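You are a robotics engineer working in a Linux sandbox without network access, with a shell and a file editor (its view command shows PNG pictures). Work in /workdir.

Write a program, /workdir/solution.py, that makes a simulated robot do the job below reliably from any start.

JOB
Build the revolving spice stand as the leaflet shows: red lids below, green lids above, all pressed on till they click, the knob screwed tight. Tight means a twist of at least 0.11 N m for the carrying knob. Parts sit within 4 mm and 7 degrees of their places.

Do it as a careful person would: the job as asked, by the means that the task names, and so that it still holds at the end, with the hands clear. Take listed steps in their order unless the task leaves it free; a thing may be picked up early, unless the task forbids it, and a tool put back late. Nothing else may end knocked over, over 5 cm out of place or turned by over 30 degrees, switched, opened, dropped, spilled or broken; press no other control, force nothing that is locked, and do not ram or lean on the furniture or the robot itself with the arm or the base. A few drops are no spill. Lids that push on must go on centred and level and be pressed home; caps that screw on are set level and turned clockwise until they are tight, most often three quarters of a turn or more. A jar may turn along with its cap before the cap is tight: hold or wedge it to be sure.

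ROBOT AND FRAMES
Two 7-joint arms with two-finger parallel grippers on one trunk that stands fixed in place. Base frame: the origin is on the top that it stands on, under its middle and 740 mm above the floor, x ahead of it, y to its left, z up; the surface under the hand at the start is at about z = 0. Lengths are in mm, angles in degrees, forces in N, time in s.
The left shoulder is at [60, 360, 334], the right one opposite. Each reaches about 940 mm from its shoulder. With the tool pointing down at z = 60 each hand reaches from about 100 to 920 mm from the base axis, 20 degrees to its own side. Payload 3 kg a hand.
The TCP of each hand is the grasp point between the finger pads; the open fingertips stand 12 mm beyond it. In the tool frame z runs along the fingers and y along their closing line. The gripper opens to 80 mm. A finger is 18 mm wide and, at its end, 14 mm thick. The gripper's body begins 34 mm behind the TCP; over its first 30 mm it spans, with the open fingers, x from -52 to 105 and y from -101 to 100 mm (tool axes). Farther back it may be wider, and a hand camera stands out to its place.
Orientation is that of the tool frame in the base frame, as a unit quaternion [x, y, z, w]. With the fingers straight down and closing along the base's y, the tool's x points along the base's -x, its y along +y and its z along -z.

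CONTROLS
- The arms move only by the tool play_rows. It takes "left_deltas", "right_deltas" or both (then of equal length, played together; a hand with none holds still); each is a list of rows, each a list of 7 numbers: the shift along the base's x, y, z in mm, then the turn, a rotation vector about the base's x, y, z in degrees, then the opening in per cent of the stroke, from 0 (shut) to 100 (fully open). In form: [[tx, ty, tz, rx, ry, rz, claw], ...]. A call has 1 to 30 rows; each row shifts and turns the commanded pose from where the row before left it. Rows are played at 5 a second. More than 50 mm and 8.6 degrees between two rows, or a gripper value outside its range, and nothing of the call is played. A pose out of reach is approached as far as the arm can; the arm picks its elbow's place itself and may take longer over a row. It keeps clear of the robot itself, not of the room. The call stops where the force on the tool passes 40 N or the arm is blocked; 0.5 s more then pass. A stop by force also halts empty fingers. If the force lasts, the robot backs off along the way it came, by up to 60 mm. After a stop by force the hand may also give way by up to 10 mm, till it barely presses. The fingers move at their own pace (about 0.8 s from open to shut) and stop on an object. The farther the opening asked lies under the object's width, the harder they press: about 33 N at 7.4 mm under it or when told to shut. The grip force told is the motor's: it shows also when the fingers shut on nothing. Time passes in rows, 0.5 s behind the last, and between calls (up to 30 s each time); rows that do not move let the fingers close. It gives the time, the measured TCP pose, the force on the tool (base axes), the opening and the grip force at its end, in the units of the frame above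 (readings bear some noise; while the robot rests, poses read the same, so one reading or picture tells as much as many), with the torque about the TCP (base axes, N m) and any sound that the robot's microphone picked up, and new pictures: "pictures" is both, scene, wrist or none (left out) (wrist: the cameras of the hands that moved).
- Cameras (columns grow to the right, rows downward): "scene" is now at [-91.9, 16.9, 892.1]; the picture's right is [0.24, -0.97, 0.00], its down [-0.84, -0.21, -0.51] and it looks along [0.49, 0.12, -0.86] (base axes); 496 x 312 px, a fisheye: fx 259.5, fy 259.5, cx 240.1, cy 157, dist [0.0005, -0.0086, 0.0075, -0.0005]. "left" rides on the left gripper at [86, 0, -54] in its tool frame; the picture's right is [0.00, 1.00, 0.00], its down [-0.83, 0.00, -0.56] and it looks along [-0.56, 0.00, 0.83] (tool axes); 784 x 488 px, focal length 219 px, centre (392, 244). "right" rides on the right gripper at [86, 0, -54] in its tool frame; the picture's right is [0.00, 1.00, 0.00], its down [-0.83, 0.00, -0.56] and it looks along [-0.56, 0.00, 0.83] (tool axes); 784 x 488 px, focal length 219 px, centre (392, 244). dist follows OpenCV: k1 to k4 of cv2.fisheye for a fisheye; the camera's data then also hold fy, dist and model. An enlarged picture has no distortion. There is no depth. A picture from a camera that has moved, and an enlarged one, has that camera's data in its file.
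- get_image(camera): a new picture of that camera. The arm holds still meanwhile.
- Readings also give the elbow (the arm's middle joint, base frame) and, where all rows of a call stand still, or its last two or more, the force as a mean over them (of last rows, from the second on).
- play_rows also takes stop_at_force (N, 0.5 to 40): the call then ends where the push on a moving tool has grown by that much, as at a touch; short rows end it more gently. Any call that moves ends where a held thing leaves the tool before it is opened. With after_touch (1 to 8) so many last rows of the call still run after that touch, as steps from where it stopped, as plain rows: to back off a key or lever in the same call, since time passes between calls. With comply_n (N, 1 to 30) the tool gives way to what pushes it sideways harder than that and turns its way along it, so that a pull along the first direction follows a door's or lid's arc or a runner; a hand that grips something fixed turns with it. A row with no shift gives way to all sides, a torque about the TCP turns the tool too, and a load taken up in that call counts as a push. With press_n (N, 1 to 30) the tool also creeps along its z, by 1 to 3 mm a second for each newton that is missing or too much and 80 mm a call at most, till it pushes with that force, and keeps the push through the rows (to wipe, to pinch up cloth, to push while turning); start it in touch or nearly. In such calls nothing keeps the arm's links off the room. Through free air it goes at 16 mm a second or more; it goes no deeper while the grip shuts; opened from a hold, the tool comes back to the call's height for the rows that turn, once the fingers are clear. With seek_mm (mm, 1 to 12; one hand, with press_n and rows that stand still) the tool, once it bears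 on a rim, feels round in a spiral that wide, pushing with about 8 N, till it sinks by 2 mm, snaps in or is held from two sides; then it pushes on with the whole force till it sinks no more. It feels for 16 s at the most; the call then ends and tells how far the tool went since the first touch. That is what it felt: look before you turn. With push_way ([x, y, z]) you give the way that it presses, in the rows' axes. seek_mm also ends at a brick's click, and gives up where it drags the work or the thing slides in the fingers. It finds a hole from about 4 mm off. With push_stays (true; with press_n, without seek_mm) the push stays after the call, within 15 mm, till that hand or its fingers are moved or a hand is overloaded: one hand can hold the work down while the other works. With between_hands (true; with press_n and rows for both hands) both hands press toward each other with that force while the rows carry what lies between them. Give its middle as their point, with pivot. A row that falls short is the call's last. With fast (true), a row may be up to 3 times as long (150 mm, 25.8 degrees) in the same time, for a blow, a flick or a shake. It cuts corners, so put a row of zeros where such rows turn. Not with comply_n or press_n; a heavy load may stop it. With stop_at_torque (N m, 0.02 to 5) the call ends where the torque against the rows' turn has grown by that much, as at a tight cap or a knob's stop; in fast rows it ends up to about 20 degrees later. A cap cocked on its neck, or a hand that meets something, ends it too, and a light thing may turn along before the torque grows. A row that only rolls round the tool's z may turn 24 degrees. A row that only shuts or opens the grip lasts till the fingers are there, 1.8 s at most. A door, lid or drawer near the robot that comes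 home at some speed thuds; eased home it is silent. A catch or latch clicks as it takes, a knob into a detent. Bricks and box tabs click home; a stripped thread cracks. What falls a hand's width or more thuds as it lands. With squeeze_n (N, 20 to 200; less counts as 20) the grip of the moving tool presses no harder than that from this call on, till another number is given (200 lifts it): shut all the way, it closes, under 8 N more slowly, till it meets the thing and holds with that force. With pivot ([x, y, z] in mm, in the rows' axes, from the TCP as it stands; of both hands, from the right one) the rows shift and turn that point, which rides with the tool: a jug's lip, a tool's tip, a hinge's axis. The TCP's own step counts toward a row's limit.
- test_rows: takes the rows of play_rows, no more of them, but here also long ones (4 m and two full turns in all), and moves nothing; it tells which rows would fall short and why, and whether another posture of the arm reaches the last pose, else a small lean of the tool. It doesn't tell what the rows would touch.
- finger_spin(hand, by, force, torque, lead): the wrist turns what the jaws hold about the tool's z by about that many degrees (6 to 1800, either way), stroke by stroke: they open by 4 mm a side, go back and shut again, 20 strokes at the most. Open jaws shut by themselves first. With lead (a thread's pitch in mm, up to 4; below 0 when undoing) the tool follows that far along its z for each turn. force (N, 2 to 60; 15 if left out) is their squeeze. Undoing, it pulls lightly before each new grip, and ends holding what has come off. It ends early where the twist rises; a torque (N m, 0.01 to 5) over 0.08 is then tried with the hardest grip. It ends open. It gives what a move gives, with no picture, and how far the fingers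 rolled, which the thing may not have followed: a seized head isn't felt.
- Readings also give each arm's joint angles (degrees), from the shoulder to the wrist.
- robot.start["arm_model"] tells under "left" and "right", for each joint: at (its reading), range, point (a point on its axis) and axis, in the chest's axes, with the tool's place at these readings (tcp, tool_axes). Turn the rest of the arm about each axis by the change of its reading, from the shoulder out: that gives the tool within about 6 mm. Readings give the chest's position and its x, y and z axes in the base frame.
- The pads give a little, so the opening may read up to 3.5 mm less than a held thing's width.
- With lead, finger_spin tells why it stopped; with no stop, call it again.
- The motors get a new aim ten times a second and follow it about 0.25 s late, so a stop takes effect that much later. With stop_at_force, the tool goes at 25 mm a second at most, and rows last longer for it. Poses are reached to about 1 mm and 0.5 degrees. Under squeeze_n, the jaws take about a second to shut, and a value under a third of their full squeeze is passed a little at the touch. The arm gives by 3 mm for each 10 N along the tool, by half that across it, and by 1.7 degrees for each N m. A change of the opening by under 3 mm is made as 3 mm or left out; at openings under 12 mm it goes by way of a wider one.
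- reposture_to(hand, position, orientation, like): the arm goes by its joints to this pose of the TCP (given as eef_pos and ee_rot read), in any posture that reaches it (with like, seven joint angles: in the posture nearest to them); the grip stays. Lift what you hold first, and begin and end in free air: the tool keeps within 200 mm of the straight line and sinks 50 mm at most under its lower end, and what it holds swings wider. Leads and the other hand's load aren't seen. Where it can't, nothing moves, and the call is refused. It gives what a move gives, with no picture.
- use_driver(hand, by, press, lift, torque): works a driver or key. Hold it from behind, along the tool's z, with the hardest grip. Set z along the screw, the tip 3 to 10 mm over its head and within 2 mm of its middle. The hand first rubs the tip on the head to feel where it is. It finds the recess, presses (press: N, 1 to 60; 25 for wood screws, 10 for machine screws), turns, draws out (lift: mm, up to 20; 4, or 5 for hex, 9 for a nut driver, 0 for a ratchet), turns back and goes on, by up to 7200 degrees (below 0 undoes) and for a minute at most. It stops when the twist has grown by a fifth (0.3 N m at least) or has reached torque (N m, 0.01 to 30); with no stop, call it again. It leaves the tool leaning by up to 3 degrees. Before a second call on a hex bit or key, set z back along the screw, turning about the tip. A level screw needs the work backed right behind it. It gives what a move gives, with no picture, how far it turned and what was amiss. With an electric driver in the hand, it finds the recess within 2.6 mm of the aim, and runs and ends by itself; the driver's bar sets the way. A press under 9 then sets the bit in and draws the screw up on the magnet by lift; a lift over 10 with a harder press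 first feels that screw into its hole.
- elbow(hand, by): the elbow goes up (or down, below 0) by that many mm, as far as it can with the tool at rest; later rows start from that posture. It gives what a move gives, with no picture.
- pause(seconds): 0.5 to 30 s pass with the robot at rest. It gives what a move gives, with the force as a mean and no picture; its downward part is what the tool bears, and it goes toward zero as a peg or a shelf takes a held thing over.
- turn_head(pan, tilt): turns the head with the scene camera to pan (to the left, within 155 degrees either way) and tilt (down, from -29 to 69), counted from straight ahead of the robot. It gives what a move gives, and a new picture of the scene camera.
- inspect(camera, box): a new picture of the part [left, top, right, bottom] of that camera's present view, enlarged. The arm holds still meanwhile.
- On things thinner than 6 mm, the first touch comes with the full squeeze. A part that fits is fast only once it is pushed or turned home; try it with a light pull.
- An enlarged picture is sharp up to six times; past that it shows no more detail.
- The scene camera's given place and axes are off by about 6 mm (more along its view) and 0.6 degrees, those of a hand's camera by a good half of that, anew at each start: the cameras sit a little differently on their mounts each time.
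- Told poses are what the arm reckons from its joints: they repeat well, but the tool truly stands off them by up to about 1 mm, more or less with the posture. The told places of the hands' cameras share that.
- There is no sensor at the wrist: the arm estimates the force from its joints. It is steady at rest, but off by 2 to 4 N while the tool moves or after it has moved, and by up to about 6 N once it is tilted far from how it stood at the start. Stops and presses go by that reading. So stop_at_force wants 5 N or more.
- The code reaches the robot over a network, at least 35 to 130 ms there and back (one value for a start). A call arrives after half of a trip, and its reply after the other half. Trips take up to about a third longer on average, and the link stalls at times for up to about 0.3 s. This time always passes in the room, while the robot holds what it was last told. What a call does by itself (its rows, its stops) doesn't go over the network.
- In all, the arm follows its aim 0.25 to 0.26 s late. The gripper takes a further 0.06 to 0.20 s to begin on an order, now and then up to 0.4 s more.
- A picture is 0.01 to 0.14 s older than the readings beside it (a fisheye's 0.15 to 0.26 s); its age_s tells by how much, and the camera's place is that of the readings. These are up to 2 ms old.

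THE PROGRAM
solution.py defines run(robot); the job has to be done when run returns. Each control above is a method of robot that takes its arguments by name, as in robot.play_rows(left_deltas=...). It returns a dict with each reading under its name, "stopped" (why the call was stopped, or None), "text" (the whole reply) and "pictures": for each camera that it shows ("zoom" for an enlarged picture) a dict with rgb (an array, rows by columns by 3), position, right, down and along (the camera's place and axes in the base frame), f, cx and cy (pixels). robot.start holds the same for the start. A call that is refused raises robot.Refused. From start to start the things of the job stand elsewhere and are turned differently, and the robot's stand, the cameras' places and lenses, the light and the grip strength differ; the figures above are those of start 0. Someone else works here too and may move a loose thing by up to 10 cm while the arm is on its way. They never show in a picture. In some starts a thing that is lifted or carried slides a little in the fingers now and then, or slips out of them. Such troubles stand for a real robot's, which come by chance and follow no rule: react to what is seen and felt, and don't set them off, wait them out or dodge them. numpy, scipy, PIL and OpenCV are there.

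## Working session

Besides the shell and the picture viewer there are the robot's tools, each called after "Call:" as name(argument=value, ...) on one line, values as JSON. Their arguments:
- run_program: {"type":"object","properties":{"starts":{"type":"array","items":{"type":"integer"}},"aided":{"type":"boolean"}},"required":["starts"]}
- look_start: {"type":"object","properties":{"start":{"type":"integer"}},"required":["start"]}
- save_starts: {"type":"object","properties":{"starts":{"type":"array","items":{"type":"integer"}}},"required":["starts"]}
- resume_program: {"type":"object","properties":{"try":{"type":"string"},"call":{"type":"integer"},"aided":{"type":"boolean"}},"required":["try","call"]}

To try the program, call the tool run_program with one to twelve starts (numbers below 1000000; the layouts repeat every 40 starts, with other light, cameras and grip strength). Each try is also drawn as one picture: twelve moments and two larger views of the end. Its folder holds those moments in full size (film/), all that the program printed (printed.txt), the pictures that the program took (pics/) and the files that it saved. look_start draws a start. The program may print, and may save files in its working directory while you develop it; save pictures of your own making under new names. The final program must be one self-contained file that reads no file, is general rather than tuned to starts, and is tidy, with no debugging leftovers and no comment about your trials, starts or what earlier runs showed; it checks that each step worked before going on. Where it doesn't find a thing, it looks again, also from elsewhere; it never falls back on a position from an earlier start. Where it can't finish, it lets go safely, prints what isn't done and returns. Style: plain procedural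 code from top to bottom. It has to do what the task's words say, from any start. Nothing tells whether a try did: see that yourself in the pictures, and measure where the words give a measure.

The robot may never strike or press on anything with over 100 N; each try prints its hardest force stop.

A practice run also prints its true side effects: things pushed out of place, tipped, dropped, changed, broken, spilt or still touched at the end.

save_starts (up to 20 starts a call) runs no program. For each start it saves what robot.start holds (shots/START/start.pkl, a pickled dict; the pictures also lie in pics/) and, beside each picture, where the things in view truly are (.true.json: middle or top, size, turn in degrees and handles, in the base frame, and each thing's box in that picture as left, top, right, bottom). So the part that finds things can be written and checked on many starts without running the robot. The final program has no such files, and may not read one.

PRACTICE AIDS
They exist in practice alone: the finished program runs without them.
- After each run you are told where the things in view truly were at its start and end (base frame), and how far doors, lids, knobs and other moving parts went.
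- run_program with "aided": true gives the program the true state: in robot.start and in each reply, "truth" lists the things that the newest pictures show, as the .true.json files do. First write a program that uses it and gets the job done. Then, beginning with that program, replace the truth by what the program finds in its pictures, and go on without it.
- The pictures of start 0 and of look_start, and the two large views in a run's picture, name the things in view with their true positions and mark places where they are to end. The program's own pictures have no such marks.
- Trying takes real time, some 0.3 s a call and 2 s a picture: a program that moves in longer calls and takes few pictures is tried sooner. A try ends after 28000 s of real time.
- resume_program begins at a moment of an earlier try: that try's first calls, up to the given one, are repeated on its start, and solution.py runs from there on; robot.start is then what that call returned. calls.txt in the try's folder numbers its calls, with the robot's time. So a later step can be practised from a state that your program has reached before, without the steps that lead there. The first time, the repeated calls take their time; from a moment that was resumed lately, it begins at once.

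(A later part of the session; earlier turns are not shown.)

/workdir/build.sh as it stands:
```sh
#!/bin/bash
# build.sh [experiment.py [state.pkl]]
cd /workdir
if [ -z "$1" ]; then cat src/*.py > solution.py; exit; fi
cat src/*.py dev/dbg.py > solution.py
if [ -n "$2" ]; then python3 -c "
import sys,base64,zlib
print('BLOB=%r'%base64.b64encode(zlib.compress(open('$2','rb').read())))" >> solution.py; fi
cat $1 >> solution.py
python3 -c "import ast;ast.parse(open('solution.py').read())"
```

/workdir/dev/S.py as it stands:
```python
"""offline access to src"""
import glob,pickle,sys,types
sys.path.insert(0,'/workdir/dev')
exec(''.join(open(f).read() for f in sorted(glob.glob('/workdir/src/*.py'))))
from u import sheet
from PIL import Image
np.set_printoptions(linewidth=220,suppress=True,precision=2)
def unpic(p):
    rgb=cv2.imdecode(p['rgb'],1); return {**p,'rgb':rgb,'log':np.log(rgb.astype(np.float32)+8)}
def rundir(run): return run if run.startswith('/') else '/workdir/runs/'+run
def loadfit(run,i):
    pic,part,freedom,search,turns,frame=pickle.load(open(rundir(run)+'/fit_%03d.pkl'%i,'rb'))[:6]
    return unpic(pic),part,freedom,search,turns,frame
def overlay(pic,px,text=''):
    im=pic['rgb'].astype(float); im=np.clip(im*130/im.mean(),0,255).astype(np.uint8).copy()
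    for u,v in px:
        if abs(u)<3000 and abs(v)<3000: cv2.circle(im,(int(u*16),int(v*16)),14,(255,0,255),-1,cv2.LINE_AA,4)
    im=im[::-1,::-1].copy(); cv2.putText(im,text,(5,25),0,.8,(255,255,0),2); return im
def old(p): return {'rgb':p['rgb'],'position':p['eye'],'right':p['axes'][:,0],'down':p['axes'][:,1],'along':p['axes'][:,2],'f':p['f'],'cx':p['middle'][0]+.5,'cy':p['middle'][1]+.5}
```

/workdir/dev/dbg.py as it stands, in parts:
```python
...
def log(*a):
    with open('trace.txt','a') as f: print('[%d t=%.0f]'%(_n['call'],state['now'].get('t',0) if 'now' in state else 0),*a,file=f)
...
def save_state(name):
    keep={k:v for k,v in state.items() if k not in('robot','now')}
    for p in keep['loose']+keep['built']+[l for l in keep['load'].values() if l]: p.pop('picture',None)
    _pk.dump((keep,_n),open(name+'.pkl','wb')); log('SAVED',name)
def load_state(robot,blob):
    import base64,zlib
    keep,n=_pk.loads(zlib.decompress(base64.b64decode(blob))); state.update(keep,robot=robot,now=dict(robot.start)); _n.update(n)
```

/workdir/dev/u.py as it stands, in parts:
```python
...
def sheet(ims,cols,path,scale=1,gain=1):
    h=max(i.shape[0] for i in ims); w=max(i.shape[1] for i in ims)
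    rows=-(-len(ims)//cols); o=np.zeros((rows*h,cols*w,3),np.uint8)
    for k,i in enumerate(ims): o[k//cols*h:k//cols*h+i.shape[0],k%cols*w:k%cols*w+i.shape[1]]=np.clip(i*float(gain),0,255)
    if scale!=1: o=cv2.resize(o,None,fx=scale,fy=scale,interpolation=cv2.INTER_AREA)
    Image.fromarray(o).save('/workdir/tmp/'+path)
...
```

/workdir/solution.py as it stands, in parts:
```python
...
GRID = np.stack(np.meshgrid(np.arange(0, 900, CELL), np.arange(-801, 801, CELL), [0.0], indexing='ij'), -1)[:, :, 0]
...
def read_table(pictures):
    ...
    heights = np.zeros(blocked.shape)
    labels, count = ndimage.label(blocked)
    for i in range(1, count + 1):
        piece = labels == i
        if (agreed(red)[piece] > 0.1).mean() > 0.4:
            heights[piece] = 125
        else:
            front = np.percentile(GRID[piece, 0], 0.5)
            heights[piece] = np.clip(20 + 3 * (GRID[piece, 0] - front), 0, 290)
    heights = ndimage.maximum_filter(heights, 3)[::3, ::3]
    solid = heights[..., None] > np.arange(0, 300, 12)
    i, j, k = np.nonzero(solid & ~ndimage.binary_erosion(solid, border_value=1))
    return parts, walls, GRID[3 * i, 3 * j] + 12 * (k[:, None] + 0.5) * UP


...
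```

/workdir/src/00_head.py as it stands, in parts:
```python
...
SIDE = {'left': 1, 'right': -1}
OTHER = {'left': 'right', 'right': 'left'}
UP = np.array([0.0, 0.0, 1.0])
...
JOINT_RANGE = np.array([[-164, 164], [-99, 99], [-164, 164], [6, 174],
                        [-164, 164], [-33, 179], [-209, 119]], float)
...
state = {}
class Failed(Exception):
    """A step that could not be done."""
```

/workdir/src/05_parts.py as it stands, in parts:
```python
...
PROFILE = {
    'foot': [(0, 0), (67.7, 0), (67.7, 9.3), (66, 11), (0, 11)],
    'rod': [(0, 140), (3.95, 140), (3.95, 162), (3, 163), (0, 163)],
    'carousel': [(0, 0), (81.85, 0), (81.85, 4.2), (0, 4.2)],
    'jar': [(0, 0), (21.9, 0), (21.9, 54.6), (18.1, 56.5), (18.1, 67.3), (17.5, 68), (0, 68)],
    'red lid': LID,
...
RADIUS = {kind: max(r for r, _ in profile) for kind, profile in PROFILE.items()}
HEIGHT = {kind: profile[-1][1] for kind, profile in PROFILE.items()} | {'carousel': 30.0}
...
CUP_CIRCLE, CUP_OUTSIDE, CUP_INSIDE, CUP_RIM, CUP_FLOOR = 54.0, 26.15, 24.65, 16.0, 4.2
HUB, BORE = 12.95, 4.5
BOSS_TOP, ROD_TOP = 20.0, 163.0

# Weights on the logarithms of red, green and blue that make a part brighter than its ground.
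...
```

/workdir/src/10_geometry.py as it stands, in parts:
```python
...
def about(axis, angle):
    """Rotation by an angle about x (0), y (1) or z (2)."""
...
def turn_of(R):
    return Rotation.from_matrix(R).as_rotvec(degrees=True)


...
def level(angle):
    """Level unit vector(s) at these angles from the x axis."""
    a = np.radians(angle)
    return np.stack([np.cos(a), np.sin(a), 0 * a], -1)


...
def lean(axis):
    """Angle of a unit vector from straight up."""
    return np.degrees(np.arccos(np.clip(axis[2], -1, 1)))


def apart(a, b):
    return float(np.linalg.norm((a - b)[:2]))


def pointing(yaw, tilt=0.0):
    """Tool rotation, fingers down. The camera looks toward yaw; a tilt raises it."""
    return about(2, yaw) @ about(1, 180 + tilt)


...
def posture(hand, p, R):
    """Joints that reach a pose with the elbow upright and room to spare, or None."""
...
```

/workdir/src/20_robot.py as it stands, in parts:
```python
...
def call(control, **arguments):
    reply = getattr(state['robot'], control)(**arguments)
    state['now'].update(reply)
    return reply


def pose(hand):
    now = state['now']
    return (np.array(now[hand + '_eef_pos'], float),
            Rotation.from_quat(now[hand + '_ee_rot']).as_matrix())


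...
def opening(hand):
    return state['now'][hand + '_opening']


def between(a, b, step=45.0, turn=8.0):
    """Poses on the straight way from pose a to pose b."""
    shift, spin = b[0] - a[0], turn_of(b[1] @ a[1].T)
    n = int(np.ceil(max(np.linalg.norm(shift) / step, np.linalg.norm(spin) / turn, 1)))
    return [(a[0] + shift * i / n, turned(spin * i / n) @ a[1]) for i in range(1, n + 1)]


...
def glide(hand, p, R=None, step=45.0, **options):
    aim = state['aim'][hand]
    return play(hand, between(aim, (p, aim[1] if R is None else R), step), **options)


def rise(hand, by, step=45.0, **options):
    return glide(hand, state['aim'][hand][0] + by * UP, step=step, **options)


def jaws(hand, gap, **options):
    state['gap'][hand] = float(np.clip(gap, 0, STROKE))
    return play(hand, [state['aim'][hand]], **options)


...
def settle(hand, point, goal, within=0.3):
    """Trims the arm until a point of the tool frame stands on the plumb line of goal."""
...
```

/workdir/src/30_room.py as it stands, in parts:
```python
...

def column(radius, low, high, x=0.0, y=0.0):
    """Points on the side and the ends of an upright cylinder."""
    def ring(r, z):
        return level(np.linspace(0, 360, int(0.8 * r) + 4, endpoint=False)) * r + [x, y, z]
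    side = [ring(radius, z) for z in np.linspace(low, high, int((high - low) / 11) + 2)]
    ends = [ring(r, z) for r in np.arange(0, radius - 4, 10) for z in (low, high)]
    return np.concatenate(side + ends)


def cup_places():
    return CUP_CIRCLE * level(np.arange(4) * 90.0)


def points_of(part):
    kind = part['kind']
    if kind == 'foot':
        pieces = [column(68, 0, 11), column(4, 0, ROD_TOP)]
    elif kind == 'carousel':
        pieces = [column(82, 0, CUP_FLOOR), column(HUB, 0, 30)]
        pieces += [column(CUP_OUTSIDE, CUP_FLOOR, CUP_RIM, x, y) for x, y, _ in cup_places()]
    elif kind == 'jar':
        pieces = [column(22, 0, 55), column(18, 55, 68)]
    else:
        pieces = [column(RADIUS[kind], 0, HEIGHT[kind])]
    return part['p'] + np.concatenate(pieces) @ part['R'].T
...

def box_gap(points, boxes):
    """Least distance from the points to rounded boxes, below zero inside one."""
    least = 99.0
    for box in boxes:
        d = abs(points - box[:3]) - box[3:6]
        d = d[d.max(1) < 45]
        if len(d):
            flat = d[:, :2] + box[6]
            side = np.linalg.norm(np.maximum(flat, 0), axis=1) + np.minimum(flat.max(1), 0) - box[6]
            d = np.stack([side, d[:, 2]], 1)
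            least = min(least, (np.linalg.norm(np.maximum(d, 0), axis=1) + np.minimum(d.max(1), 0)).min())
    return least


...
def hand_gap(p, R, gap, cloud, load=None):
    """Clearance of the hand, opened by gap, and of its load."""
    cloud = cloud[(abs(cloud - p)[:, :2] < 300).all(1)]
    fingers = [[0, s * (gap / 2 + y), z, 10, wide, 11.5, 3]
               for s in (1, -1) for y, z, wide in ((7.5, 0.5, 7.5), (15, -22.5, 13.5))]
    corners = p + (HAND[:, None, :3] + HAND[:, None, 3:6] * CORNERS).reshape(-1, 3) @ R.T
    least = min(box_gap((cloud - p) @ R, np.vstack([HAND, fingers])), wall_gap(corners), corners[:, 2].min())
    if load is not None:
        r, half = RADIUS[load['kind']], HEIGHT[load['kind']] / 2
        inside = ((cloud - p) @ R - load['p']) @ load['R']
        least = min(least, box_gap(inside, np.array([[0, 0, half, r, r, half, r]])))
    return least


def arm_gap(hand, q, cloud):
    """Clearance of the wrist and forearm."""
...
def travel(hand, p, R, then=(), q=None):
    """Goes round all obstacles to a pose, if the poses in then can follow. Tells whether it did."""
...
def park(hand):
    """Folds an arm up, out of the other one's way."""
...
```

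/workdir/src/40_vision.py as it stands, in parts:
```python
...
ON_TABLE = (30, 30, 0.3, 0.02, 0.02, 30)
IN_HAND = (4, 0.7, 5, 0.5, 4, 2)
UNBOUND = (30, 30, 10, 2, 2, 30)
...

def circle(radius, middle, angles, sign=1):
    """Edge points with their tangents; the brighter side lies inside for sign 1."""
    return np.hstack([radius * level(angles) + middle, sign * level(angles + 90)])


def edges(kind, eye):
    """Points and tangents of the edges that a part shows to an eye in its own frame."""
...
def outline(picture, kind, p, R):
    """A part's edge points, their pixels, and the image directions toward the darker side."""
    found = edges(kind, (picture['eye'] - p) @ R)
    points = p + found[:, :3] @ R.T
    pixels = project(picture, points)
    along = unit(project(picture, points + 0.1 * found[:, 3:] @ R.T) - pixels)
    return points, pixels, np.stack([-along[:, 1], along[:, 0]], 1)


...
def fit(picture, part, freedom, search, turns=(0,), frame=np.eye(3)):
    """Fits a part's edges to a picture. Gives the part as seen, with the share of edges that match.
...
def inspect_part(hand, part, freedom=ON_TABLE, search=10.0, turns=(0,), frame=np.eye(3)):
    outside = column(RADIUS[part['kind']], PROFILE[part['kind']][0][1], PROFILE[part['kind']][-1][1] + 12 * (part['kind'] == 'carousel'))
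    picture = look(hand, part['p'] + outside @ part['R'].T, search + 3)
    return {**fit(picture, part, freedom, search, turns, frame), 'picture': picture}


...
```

```bash
cd /workdir; python3 - <<'E'
s=open('src/50_survey.py').read()
s=s.replace("20 + 3 * (GRID[piece, 0] - front), 0, 290","15 + 1.9 * (GRID[piece, 0] - front), 0, 275")
open('src/50_survey.py','w').write(s)

s=open('src/30_room.py').read()
a=s.index('def column'); b=s.index('def box_gap')
s=s[:a]+'''def column(radius, low, high, x=0.0, y=0.0):
    """Points on the side and the ends of an upright cylinder."""
    def ring(r, z):
        return level(np.linspace(0, 360, int(0.8 * r) + 4, endpoint=False)) * r + [x, y, z]
    side = [ring(radius, z) for z in np.linspace(low, high, int((high - low) / 11) + 2)]
    ends = [ring(r, z) for r in np.arange(0, radius - 4, 10) for z in (low, high)]
    return np.concatenate(side + ends)


def points_of(part):
    return part['p'] + np.concatenate([column(*piece) for piece in PIECES[part['kind']]]) @ part['R'].T


def standing(without=None):
    return [part for part in state['loose'] + state['built'] if part is not without]


def obstacles(without=None):
    """Points on everything that stands on the table, the robot's own feet included."""
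    own = [column(72, 0, 400, 60, y) for y in (360, -360)] + [column(48, 0, 500, -5, 0)]
    return np.concatenate([state['furniture']] + own + [points_of(part) for part in standing(without)])


'''+s[b:]
s=s.replace("""        r, half = RADIUS[load['kind']], HEIGHT[load['kind']] / 2
        inside = ((cloud - p) @ R - load['p']) @ load['R']
        least = min(least, box_gap(inside, np.array([[0, 0, half, r, r, half, r]])))
""","""        r, half = RADIUS[load['kind']], HEIGHT[load['kind']] / 2
        inside = ((cloud - p) @ R - load['p']) @ load['R']
        least = min(least, box_gap(inside, np.array([[0, 0, half, r, r, half, r]])))
""")
open('src/30_room.py','w').write(s)

s=open('src/05_parts.py').read()
s=s.replace("""BOSS_TOP, ROD_TOP = 20.0, 163.0
""","""CUPS = CUP_CIRCLE * np.array([[1, 0, 0], [0, 1, 0], [-1, 0, 0], [0, -1, 0]])
ROD_TOP, TIER = 163.0, 100.0

# Height of each part's underside in the lower tier; the upper one stands TIER higher.
SEAT = {'foot': 0.0, 'carousel': 20.0, 'jar': 24.2, 'red lid': 76.2, 'green lid': 76.2, 'spacer': 50.0, 'knob': 50.0}

# The parts as solid cylinders: radius, lowest and highest z, and the x and y of the axis.
PIECES = {kind: [(RADIUS[kind], 0, HEIGHT[kind], 0, 0)] for kind in PROFILE} | {
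    'foot': [(68, 0, 11, 0, 0), (21, 11, 20, 0, 0), (4, 20, ROD_TOP, 0, 0)],
    'carousel': [(82, 0, CUP_FLOOR, 0, 0), (HUB, 0, 30, 0, 0), *((CUP_OUTSIDE, 0, CUP_RIM, x, y) for x, y, _ in CUPS)],
    'jar': [(22, 0, 55, 0, 0), (18, 55, 68, 0, 0)],
    'knob': [(12, 0, 54, 0, 0), (16, 54, 77, 0, 0)],
}
""")
open('src/05_parts.py','w').write(s)

s=open('src/40_vision.py').read()
s=s.replace('cup_places()','CUPS')
s=s.replace('''def circle(''','''def screens(hand, part):
    """What may hide a part from a hand's camera, as (p, R, cylinders)."""
    p, R = pose(hand)
    fingers = [(r, low, high, 0, s * (opening(hand) / 2 + y))
               for s in (1, -1) for r, low, high, y in ((12, -12, 13, 7), (16, -36, -12, 15))]
    others = [other for other in state['loose'] + state['built'] + [carried(hand)]
              if other is not None and apart(other['p'], part['p']) < 200
              and not (other['kind'] == part['kind'] and np.linalg.norm(other['p'] - part['p']) < 20)]
    return [(p, R, fingers)] + [(other['p'], other['R'], PIECES[other['kind']]) for other in others]


def hidden(eye, points, screens):
    """Which of the points lie behind a screen."""
    behind = np.zeros(len(points), bool)
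    for p, R, cylinders in screens:
        ray = (points - eye) @ R
        last = 1 - 3 / np.linalg.norm(ray, axis=1)
        for radius, low, high, x, y in cylinders:
            start = (eye - p) @ R - [x, y, 0]
            enter, leave = np.sort(np.clip(([[low], [high]] - start[2]) / (ray[:, 2] + 1e-9), 0, last), 0)
            nearest = np.clip(-(ray[:, :2] @ start[:2]) / (np.square(ray[:, :2]).sum(1) + 1e-9), enter, leave)
            behind |= (leave > enter) & (np.linalg.norm(start[:2] + nearest[:, None] * ray[:, :2], axis=1) < radius)
    return behind


def circle(''')
s=s.replace('''    found = edges(kind, (picture['eye'] - p) @ R)
    points''','''    found = edges(kind, (picture['eye'] - p) @ R)
    in_view = ~hidden(picture['eye'], p + found[:, :3] @ R.T, picture['screens'])
    found = found[in_view] if in_view.sum() > 20 else found
    points''')
s=s.replace('''    return {**fit(picture, part, freedom, search, turns, frame), 'picture': picture}''','''    picture['screens'] = screens(hand, part)
    return {**fit(picture, part, freedom, search, turns, frame), 'picture': picture}''')
open('src/40_vision.py','w').write(s)

s=open('src/20_robot.py').read()
s=s.replace('''def between(''','''def carried(hand):
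    """The part that a hand holds, in the base frame, or None."""
    load = state['load'][hand]
    p, R = pose(hand)
    return load and {**load, 'p': p + R @ load['p'], 'R': R @ load['R']}


def take_up(hand, part):
    """Notes where a part sits in the hand."""
    p, R = pose(hand)
    state['load'][hand] = {'kind': part['kind'], 'p': (part['p'] - p) @ R, 'R': R.T @ part['R']}


def between(''')
open('src/20_robot.py','w').write(s)
E
cat > src/60_handling.py <<'E'


# ------------------------------------------------------ taking and carrying

TILTS = (0, 15, -15, 30, -30)
SLANTS = (45, -45, 35, -35, 55, -55)


def is_lying(part):
    return lean(part['R'][:, 2]) > 45


def grip_at(x, z, yaw, tilt, width, play=8.0):
    """The tool's pose in a part's frame, the width that it grips, and how much wider it opens on each side."""
    return {'p': np.array([x, 0.0, z]), 'R': pointing(yaw, tilt), 'tilt': tilt, 'width': width, 'play': play}


def grips(part, low_on_rod=False):
    """The ways to hold a part, the better ones first."""
    kind = part['kind']
    if is_lying(part):
        z, width = {'knob': (65, 31.5), 'jar': (40, 44), 'spacer': (50, 24)}[kind]
        return [grip_at(0, z, 0, tilt, width) for tilt in SLANTS]
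    if kind == 'carousel' and low_on_rod:
        return [grip_at(CUP_CIRCLE, 18 + abs(tilt) / 10, yaw, tilt, 2 * CUP_OUTSIDE, 4)
                for tilt in TILTS[:3] for yaw in (180 + 35, 180 - 35)]
    if kind == 'carousel':
        return [grip_at(0, 24, 45, tilt, 2 * HUB, 5) for tilt in TILTS]
    if kind.endswith('lid'):
        return [grip_at(0, 13.5 + abs(tilt) / 10, 0, tilt, 45.6) for tilt in TILTS]
    z, width = {'knob': (69, 31.5), 'jar': (44, 44), 'spacer': (67, 24)}[kind]
    return [grip_at(0, z, 0, tilt, width) for tilt in TILTS]


def alike(part):
    """The turns about its axis that leave a part as good as it was."""
    return np.arange(0, 360, 180 if is_lying(part) else 90 if part['kind'] == 'carousel' else 15)


def stances(hand, part, grip, turns, over, cloud):
    """The tool poses that hold a part where it is and can come down from the height over, with their merit."""
    found = []
    gap = grip['width'] + 2 * grip['play']
    for turn in turns:
        frame = part['R'] @ about(2, turn)
        p, R = part['p'] + frame @ grip['p'], frame @ grip['R']
        ends = [posture(hand, p + up * UP, R) for up in (0, over)] if R[2, 2] < -0.4 else [None]
        if any(q is None for q in ends) or abs(ends[0] - ends[1]).max() > 70:
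            continue
        room = min(hand_gap(p + up * UP, R, gap, cloud) for up in np.arange(0, over + 1, 25))
        room = min(room, *(arm_gap(hand, q, cloud) - 3 for q in ends))
        spare = min(np.minimum(q - JOINT_RANGE[:, 0], JOINT_RANGE[:, 1] - q).min() for q in ends)
        if room > 2:
            merit = 4 * np.log(min(room, 20)) + 0.15 * min(spare, 30) - 0.01 * abs(ends[0][6] + 45)
            found.append({'p': p, 'R': R, 'turn': turn, 'merit': merit, 'over': p + over * UP})
    return sorted(found, key=lambda stance: -stance['merit'])


def clear_height(goal):
    """How far over its place a part is held while the hand looks."""
    kind, z = goal['kind'], goal['p'][2]
    if 'tier' not in goal:
        return 85.0
    if kind in ('carousel', 'spacer'):
        return ROD_TOP + 30 - z
    return {'jar': 85.0, 'knob': 62.0}.get(kind, 65.0)


def goal_turns(goal):
    return np.arange(0, 360, 15) if goal.get('tier', 0) == 0 else alike(goal)


def plans(part, goal):
    """The ways to bring a part to a goal with one hand, the best first."""
    around_part = obstacles(without=part)
    found = []
    for grip in grips(part, goal.get('tier') == 0):
        for hand in SIDE:
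            takes = stances(hand, part, grip, alike(part), 75, around_part)
            puts = takes and stances(hand, held_goal(goal, grip), grip, goal_turns(goal), clear_height(goal), around_part)
            if puts:
                merit = takes[0]['merit'] + puts[0]['merit'] - 0.25 * abs(grip['tilt'])
                found.append({'hand': hand, 'part': part, 'grip': grip, 'takes': takes, 'merit': merit})
    return sorted(found, key=lambda plan: -plan['merit'])


def held_goal(goal, grip):
    """How far down the hand can take a part: over the rod, its palm has to stay above the tip."""
    if goal['kind'] == 'spacer' and 'tier' in goal:
        return {**goal, 'p': goal['p'] + (ROD_TOP - 29 - grip['p'][2] - goal['p'][2]) * UP}
    return goal


def locate(hand, part):
    """Fits a loose part anew from where the hand is. Tells whether it was there."""
    tries = [part]
    if is_lying(part):
        middle = part['p'] + part['R'][:, 2] * HEIGHT[part['kind']] / 2
        tries.append({**part, 'p': (2 * middle - part['p']) * [1, 1, 0] + part['p'] * UP, 'R': about(2, 180) @ part['R']})
    turns = np.arange(-45, 45, 3) if part['kind'] == 'carousel' else (-8, -4, 0, 4, 8) if is_lying(part) else (0,)
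    seen = max((inspect_part(hand, guess, ON_TABLE, 12, turns) for guess in tries), key=lambda seen: seen['match'])
    if seen['match'] > 0.45:
        part.update(p=seen['p'], R=seen['R'] if is_lying(part) or part['kind'] == 'carousel' else np.eye(3))
    return seen['match'] > 0.45


def lower(hand, by, force=6.0, step=5.0, **options):
    """Goes down until it has gone that far or touches. Tells whether it touched."""
    return bool(rise(hand, -by, step, may_stop=True, stop_at_force=force, **options)['stopped'])


def pick(plan):
    """Grips a part and lifts it."""
    hand, part, grip = plan['hand'], plan['part'], plan['grip']
    park(OTHER[hand])
    state['gap'][hand] = grip['width'] + 2 * grip['play']
    takes = plan['takes']
    for _ in range(3):
        take = next((t for t in takes[:4] if travel(hand, t['over'], t['R'], [(t['p'], t['R'])])), None)
        if take is None:
            raise Failed(f"the {part['kind']} is out of reach")
        if not locate(hand, part):
            raise Failed(f"the {part['kind']} is not where it was")
        takes = stances(hand, part, grip, alike(part), 75, obstacles(without=part))
        near_by = [t for t in takes if np.linalg.norm(turn_of(t['R'] @ take['R'].T)) < (50 if part['kind'] == 'carousel' else 12)]
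        if near_by and np.linalg.norm(turn_of(near_by[0]['R'] @ take['R'].T)) < 12:
            take = near_by[0]
            break
    else:
        raise Failed(f"there is no room to grip the {part['kind']}")

    glide(hand, take['p'] + 45 * UP, take['R'])
    settle(hand, np.zeros(3), take['p'], 0.5)
    if lower(hand, 45, 8, 15):
        raise Failed(f"the fingers met something at the {part['kind']}")
    settle(hand, np.zeros(3), take['p'])
    jaws(hand, 0)
    if not -5 < opening(hand) - grip['width'] < 2:
        raise Failed(f"the fingers did not close on the {part['kind']}")
    state['loose'] = [other for other in state['loose'] if other is not part]
    take_up(hand, part)
    rise(hand, 75, 25)


def check_load(hand):
    """Looks how the part really sits in the fingers."""
    seen = inspect_part(hand, carried(hand), IN_HAND, 5, frame=pose(hand)[1])
    return seen
E
cat > dev/e6.py <<'E'
def run(robot):
    load_state(robot,BLOB)
    for p in state['loose']:
        if p['kind']=='spacer': p['p']=np.array([553.,401,0])
    state['furniture']=state['furniture'][state['furniture'][:,2]<(state['furniture'][:,0]-570)*1.9]
    foot=[p for p in state['loose'] if p['kind']=='foot'][0]
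    goal={'kind':'carousel','p':foot['p']+20*UP,'R':np.eye(3),'tier':0}
    t=_tm.time()
    P=sorted([pl for c in state['loose'] if c['kind']=='carousel' for pl in plans(c,goal)],key=lambda p:-p['merit'])
    log(_tm.time()-t,[(p['hand'],p['part']['p'],p['grip']['tilt'],p['merit']) for p in P])
    plan=P[0]; hand=plan['hand']
    pick(plan)
    s=check_load(hand)
    call('get_image',camera=hand); call('get_image',camera='scene')
    save_state('held')
    puts=stances(hand,goal,plan['grip'],goal_turns(goal),clear_height(goal),obstacles())
    log([(p['turn'],p['merit']) for p in puts])
    travel(hand,puts[0]['over'],puts[0]['R'])
    s=check_load(hand); f=inspect_part(hand,foot)
    call('get_image',camera=hand)
    save_state('over')
E
python3 - <<'E'
s=open('/workdir/dev/dbg.py').read()
s=s.replace("log('SAVED',name)","log('SAVED',name)")
open('/workdir/dev/dbg.py','w').write(s)
E
sed -i 's/cup_places()/CUPS/g' src/*.py; ./build.sh dev/e6.py runs/009_start2/calibrated.pkl; grep -n SAVED runs/009_start2/trace.txt; tail -3 runs/009_start2/calls.txt
```

```text
12:[75 t=79] SAVED calibrated
98 105.4 s play_rows
99 106.7 s reposture_to
100 106.7 s inspect
```

Call:
resume_program(try="009_start2", call=75)

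```text
start 2: the program ran to its end; ended at 121 s after 26 calls; force stops 0; side effects: spice tier1 is still touched; picture: runs/010_start2/film.png
truly, at the start (base frame, mm): spice stand foot middle [359.0, 66.0, 81.0], turned -9.0 degrees; jar carousel middle [483.0, 268.0, 15.0], turned -89.0 degrees; spice jar middle [222.0, 469.0, 34.0], turned -95.0 degrees; spice jar middle [348.0, 210.0, 34.0], turned 175.0 degrees; spice jar middle [306.0, 346.0, 34.0], turned 166.0 degrees; spice jar middle [497.0, 461.0, 34.0], turned -19.0 degrees; jar carousel middle [659.0, -108.0, 15.0], turned -109.0 degrees; spice jar middle [493.0, -170.0, 34.0], turned -64.0 degrees; spice jar middle [333.0, -414.0, 34.0], turned 71.0 degrees; spice jar middle [516.0, -342.0, 34.0], turned 128.0 degrees; spice jar middle [450.0, -436.0, 34.0], turned 79.0 degrees; spacer tube middle [553.0, 401.0, 35.0], turned -120.0 degrees; jar lid middle [544.0, 42.0, 9.0], turned -7.0 degrees; jar lid middle [100.0, 37.0, 9.0], turned 68.0 degrees; jar lid middle [126.0, 199.0, 9.0], turned -4.0 degrees; jar lid middle [292.0, -188.0, 9.0], turned -68.0 degrees
truly, at the end (base frame, mm): spice stand foot middle [359.0, 66.0, 81.0], turned -9.0 degrees; jar carousel middle [483.0, 268.0, 15.0], turned -89.0 degrees; spice jar middle [348.0, 210.0, 34.0], turned 175.0 degrees; spice jar middle [306.0, 346.0, 34.0], turned 166.0 degrees; spice jar middle [497.0, 461.0, 34.0], turned -19.0 degrees; jar carousel middle [360.0, 65.0, 208.0], turned -74.0 degrees; spice jar middle [493.0, -170.0, 34.0], turned -64.0 degrees; spice jar middle [333.0, -414.0, 34.0], turned 71.0 degrees; spice jar middle [516.0, -342.0, 34.0], turned 128.0 degrees; spice jar middle [450.0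, -436.0, 34.0], turned 79.0 degrees; spacer tube middle [553.0, 401.0, 35.0], turned -120.0 degrees; jar lid middle [544.0, 42.0, 9.0], turned -7.0 degrees; jar lid middle [100.0, 37.0, 9.0], turned 68.0 degrees; jar lid middle [126.0, 199.0, 9.0], turned -4.0 degrees; jar lid middle [292.0, -188.0, 9.0], turned -68.0 degrees; jar lid middle [447.0, -253.0, 9.0], turned 95.0 degrees
```

```bash
cd /workdir; cat > dev/show.py <<'E'
#!/usr/bin/env python3
"""show.py run [fit numbers | pics names] -> tmp/a.png"""
import sys,glob; sys.path.insert(0,'/workdir/dev')
from u import *
d=glob.glob('/workdir/runs/'+sys.argv[1]+'*')[0]; ims=[]
for a in sys.argv[2:]:
    if ':' in a and a[0].isdigit(): f=[d+'/fit_%03d.jpg'%i for i in range(int(a.split(':')[0]),int(a.split(':')[1])+1)]
    elif a.isdigit(): f=[d+'/fit_%03d.jpg'%int(a)]
    elif '/' in a: f=sorted(glob.glob('/workdir/runs/'+a))
    else: f=sorted(glob.glob(d+'/pics/*'+a+'*.png'))
    for x in f:
        im=np.array(Image.open(x).convert('RGB'))
        if x.endswith(('left.png','right.png')): im=im[::-1,::-1]
        ims.append(cv2.resize(im,(784,488)))
n=len(ims); c=1 if n==1 else 2 if n<=4 else 3 if n<=9 else 4
sheet(ims,c,'a.png',min(1,1500/(784*c)))
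E
chmod +x dev/show.py; cat runs/010*/trace.txt; ls runs/010*/pics; dev/show.py 010 9:12 _left _right
```

```text
[75 t=79] 13.464229106903076 [('right', array([ 659.94, -109.11,    0.  ]), 0, np.float64(28.175676443340244)), ('right', array([ 659.94, -109.11,    0.  ]), 0, np.float64(27.953691764539727)), ('left', array([ 659.94, -109.11,    0.  ]), 0, np.float64(26.681918120931932)), ('left', array([ 659.94, -109.11,    0.  ]), 0, np.float64(26.090458377968964)), ('right', array([ 659.94, -109.11,    0.  ]), -15, np.float64(25.725735076320447)), ('right', array([ 659.94, -109.11,    0.  ]), -15, np.float64(25.53727614693862)), ('left', array([ 659.94, -109.11,    0.  ]), -15, np.float64(24.485781327483316)), ('left', array([482.99, 267.51,   0.  ]), 0, np.float64(24.485514698242838)), ('right', array([482.99, 267.51,   0.  ]), 0, np.float64(23.962962878336832)), ('left', array([ 659.94, -109.11,    0.  ]), -15, np.float64(22.993640489923056)), ('left', array([482.99, 267.51,   0.  ]), -15, np.float64(22.605079271193787)), ('left', array([482.99, 267.51,   0.  ]), 0, np.float64(21.87280113323943))]
[82 t=105] fit 9 carousel match 0.80 p [ 660.22 -109.     -0.05] moved [ 0.28  0.11 -0.05] turn [ 0.   -0.    0.02]
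[85 t=109] play_rows right {'stop_at_force': 8} p [611.4, -133.4, 18.1] F [0.3, -1.1, 1.2] T [0.16, 0.19, 0.19] open 60.0 | 
[93 t=116] fit 10 carousel match 0.60 p [ 659.84 -109.09   75.25] moved [-0.24 -0.38 -0.01] turn [-0.01 -0.04 -0.88]
[95 t=116] SAVED held
[95 t=116] [(np.int64(240), np.float64(11.75274734912428)), (np.int64(225), np.float64(11.615099498972889)), (np.int64(255), np.float64(11.549051279475398)), (np.int64(285), np.float64(11.449585856854048)), (np.int64(270), np.float64(11.448524829116913)), (np.int64(210), np.float64(11.295081874825401)), (np.int64(180), np.float64(11.241408876535596)), (np.int64(195), np.float64(11.17689664515176)), (np.int64(300), np.float64(11.089061063074617)), (np.int64(330), np.float64(10.950762670323773)), (np.int64(315), np.float64(10.925100950353302)), (np.int64(165), np.float64(10.856896645151767)), (np.int64(345), np.float64(10.70384647149981)), (np.int64(150), np.float64(10.665081874825402)), (np.int64(0), np.float64(10.467037876912226)), (np.int64(15), np.float64(10.423846471499811)), (np.int64(135), np.float64(8.885177444479563)), (np.int64(120), np.float64(8.745177444479559)), (np.int64(105), np.float64(8.729051279475419)), (np.int64(30), np.float64(8.440762670323764))]
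[99 t=121] fit 11 carousel match 0.54 p [360.49  64.57 193.44] moved [ 0.22 -0.03 -0.12] turn [-0.04 -0.08 -0.83]
[100 t=121] fit 12 foot match 0.71 p [359.89  66.05  -0.08] moved [-0.11  0.05 -0.08] turn [ 0.   -0.   -1.08]
[101 t=121] SAVED over
090_zoom.json
090_zoom.png
100_zoom.json
100_zoom.png
112_zoom.json
112_zoom.png
113_right.json
113_right.png
114_scene.json
114_scene.png
118_zoom.json
118_zoom.png
119_zoom.json
119_zoom.png
120_right.json
120_right.png
```

View /workdir/tmp/a.png

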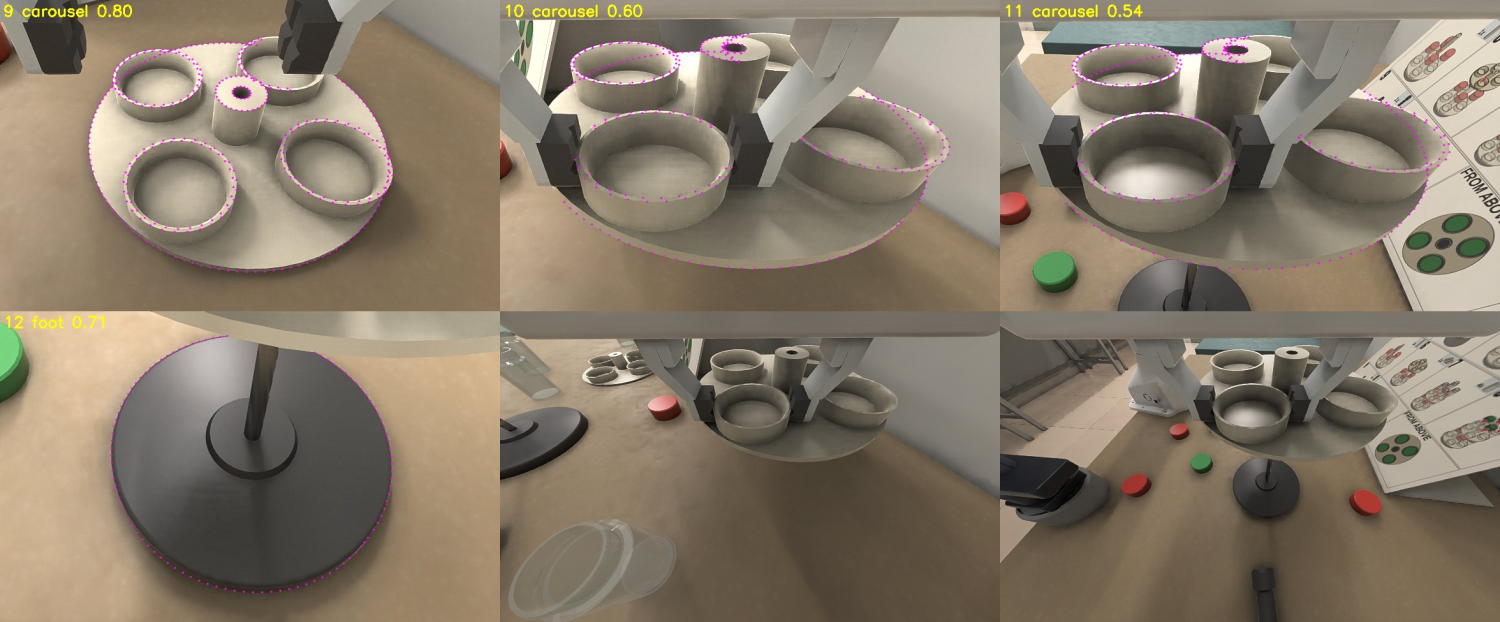

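View /workdir/runs/010_start2/fit_012.jpg

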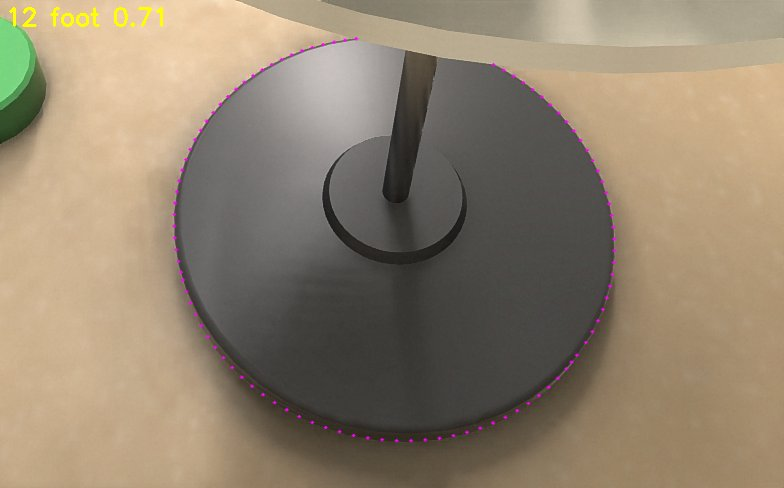

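```bash
cd /workdir; cat > dev/e7.py <<'E'
def run(robot):
    load_state(robot,BLOB); hand='right'
    foot=[p for p in state['loose'] if p['kind']=='foot'][0]
    s=check_load(hand); take_up(hand,s); f=inspect_part(hand,foot)
    load=state['load'][hand]
    axis=f['p']*[1,1,0]
    R=state['aim'][hand][1]
    glide(hand,axis+(ROD_TOP+4)*UP-R@load['p'],R,step=15)
    settle(hand,load['p'],axis,.2); log('hub',carried(hand)['p'],axis)
    call('pause',seconds=.5)
    for by in (5,5,10,20,40,40,20,10):
        t=lower(hand,by,8,5); log('z',carried(hand)['p'],t)
        if t: break
    s=check_load(hand)
    call('get_image',camera=hand)
    jaws(hand,60); rise(hand,60,15); rise(hand,90)
    c={'kind':'carousel','p':axis+20*UP,'R':s['R']}
    inspect_part(hand,c,UNBOUND,5)
    save_state('c1')
E
./build.sh dev/e7.py runs/010_start2/over.pkl
```

```text
(no output)
```

Call:
resume_program(try="010_start2", call=101)

```text
start 2: the program ran to its end; ended at 134 s after 18 calls; force stops 0; side effects: none; picture: runs/011_start2/film.png
truly, at the start (base frame, mm): spice stand foot middle [359.0, 66.0, 81.0], turned -9.0 degrees; jar carousel middle [483.0, 268.0, 15.0], turned -89.0 degrees; spice jar middle [222.0, 469.0, 34.0], turned -95.0 degrees; spice jar middle [348.0, 210.0, 34.0], turned 175.0 degrees; spice jar middle [306.0, 346.0, 34.0], turned 166.0 degrees; spice jar middle [497.0, 461.0, 34.0], turned -19.0 degrees; jar carousel middle [659.0, -108.0, 15.0], turned -109.0 degrees; spice jar middle [493.0, -170.0, 34.0], turned -64.0 degrees; spice jar middle [333.0, -414.0, 34.0], turned 71.0 degrees; spice jar middle [516.0, -342.0, 34.0], turned 128.0 degrees; spice jar middle [450.0, -436.0, 34.0], turned 79.0 degrees; spacer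 tube middle [553.0, 401.0, 35.0], turned -120.0 degrees; jar lid middle [544.0, 42.0, 9.0], turned -7.0 degrees; jar lid middle [100.0, 37.0, 9.0], turned 68.0 degrees; jar lid middle [126.0, 199.0, 9.0], turned -4.0 degrees; jar lid middle [292.0, -188.0, 9.0], turned -68.0 degrees
truly, at the end (base frame, mm): spice stand foot middle [359.0, 67.0, 81.0], turned -9.0 degrees; jar carousel middle [483.0, 268.0, 15.0], turned -89.0 degrees; spice jar middle [222.0, 469.0, 34.0], turned -95.0 degrees; spice jar middle [348.0, 210.0, 34.0], turned 175.0 degrees; spice jar middle [306.0, 346.0, 34.0], turned 166.0 degrees; spice jar middle [497.0, 461.0, 34.0], turned -19.0 degrees; jar carousel middle [359.0, 67.0, 35.0], turned -92.0 degrees; spice jar middle [493.0, -170.0, 34.0], turned -64.0 degrees; spice jar middle [333.0, -414.0, 34.0], turned 71.0 degrees; spice jar middle [516.0, -342.0, 34.0], turned 128.0 degrees; spice jar middle [450.0, -436.0, 34.0], turned 79.0 degrees; spacer tube middle [553.0, 401.0, 35.0], turned -120.0 degrees; jar lid middle [544.0, 42.0, 9.0], turned -7.0 degrees; jar lid middle [100.0, 37.0, 9.0], turned 68.0 degrees; jar lid middle [126.0, 199.0, 9.0], turned -4.0 degrees; jar lid middle [292.0, -188.0, 9.0], turned -68.0 degrees
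```

```bash
cd /workdir; cat runs/011*/trace.txt; dev/show.py 011 13:16
```

```text
[102 t=121] fit 13 carousel match 0.55 p [360.35  64.57 193.46] moved [ 0.44  0.11 -0.03] turn [ 0.03  0.01 -0.84]
[103 t=121] fit 14 foot match 0.66 p [359.78  66.43  -0.31] moved [-0.22  0.43 -0.31] turn [0.  0.  0.2]
[109 t=126] hub [359.17  66.5  167.17] [359.78  66.43  -0.  ]
[110 t=127] pause right {'seconds': 0.5} p [331.7, 20.7, 184.8] F [0.3, -0.8, -1.9] T [0.03, 0.09, 0.22] open 51.1 | 
[111 t=128] play_rows right {'stop_at_force': 8} p [331.8, 20.8, 179.6] F [1.6, 0.1, -1.1] T [-0.07, 0.27, -0.03] open 51.1 | 
[111 t=128] z [359.17  66.6  161.97] False
[112 t=129] play_rows right {'stop_at_force': 8} p [332.1, 20.4, 176.3] F [3.0, -1.1, 2.3] T [-0.06, 0.24, 0.33] open 51.0 | 
[112 t=129] z [359.65  66.17 158.88] False
[113 t=130] play_rows right {'stop_at_force': 8} p [332.8, 19.7, 170.8] F [3.6, -4.0, 0.8] T [0.07, 0.35, 0.06] open 50.7 | stopped in row 2 (right hand): the force on the tool changed by as much as was asked; the commanded pose now lies on the row's line, as far along as the tool got
[113 t=130] z [361.02  65.06 153.36] True
[114 t=130] fit 15 carousel match 0.15 p [360.98  65.1  154.07] moved [-0.05  0.03 -0.71] turn [ 0.31  0.06 -0.68]
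[116 t=131] play_rows right {} p [331.5, 20.4, 170.8] F [0.3, -1.5, 1.0] T [0.06, 0.12, 0.18] open 60.6 | heard: thud
[119 t=134] fit 16 carousel match 0.39 p [360.28  65.89  20.24] moved [ 0.51 -0.55  0.24] turn [-0.06  0.58 -0.23]
[119 t=134] SAVED c1
```

View /workdir/tmp/a.png

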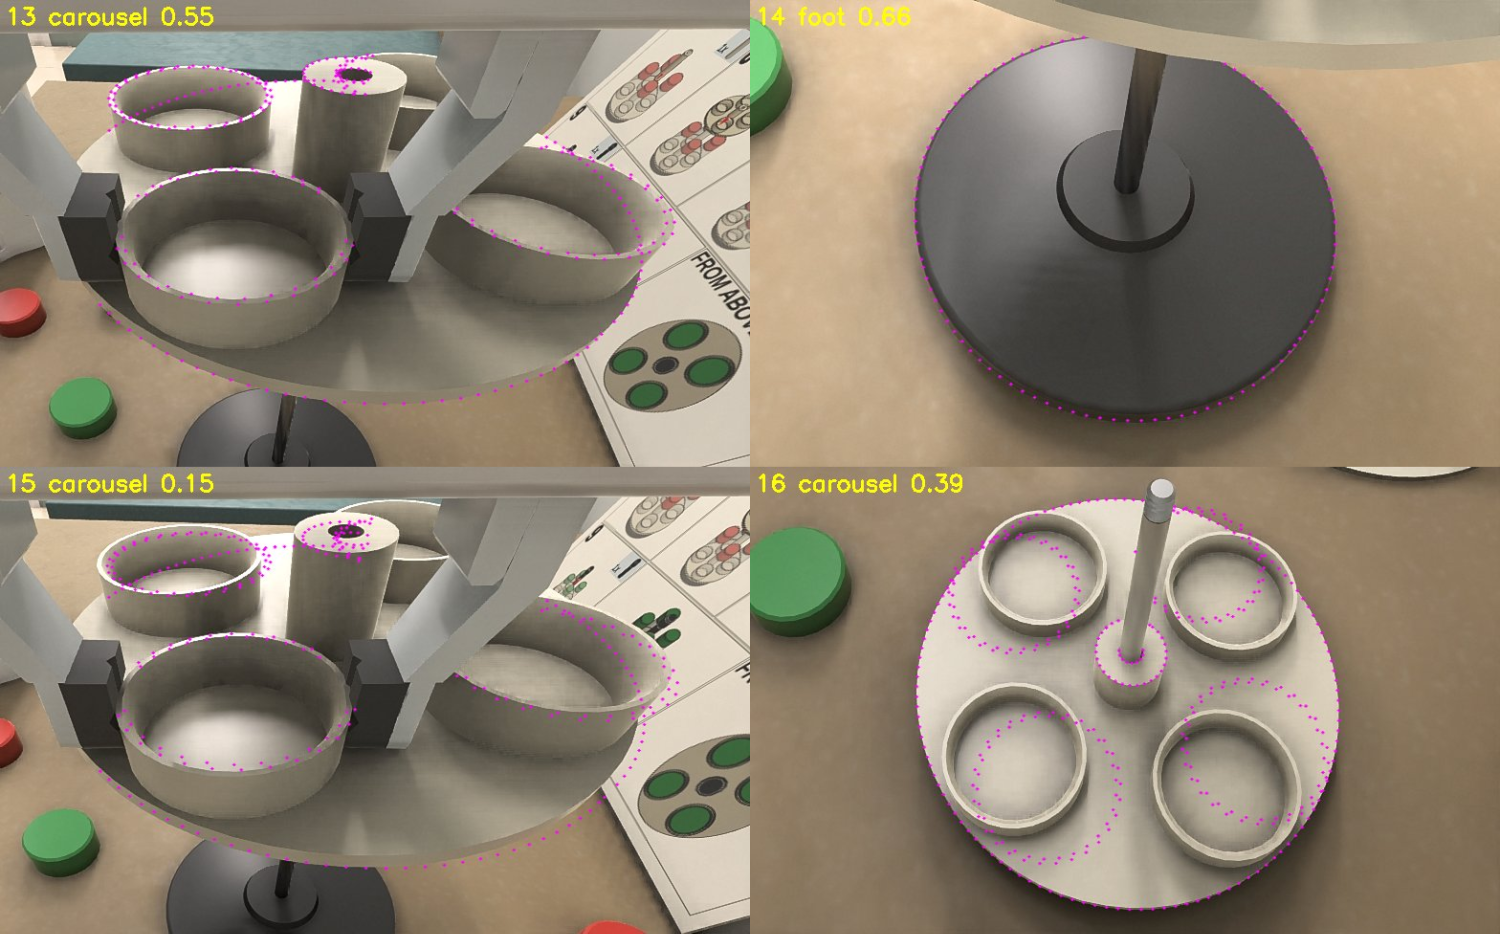

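```bash
cd /workdir; cat > /tmp/s.py <<'E'
import sys; sys.path.insert(0,'/workdir/dev')
from S import *
ims=[]
for i in (13,15):
    pic,part,fr,se,tu,frame=loadfit('011_start2',i)
    pic['screens']=[]
    best=None
    for ry in (-4,-2,0,2,4):
      for rz in (-3,0,3):
        T=frame@about(1,ry)@about(2,rz)@frame.T; c=part['p']+part['R']@[54,0,16]
        for k in CUPS:
            cc=part['p']+part['R']@(k+16*UP)
            if np.linalg.norm(cc-pic['eye'])<np.linalg.norm(c-pic['eye']): c=cc
        s=fit(pic,{**part,'p':c+T@(part['p']-c),'R':T@part['R']},(5,5,5,5,5,5),1,tu,frame)
        if best is None or s['match']>best['match']: best=s
    s=best; print(s['match'],s['p'],(s['p']-part['p'])@frame,turn_of(s['R']@part['R'].T)@frame,s['R'][:,2]*57.3)
    ims.append(overlay(pic,outline(pic,'carousel',s['p'],s['R'])[1]))
sheet(ims,1,'a.png',1.7)
E
python3 /tmp/s.py; sed -n 108,118p runs/011*/calls.txt
```

```text
0.4665472519133505 [360.36  64.62 193.45] [ 0.4   0.09 -0.02] [ 0.04  0.01 -0.84] [ 0.08  0.08 57.3 ]
0.47703219064666263 [359.15  66.32 155.52] [-1.39  1.77 -2.17] [ 1.45 -1.87 -2.5 ] [-1.51 -2.08 57.24]
108 125.6 s play_rows
109 126.3 s play_rows
110 127.4 s pause
111 128.2 s play_rows
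112 128.9 s play_rows
113 130.1 s play_rows
114 130.2 s inspect
115 130.4 s get_image
116 131.3 s play_rows
117 132.7 s play_rows
118 133.7 s play_rows
```

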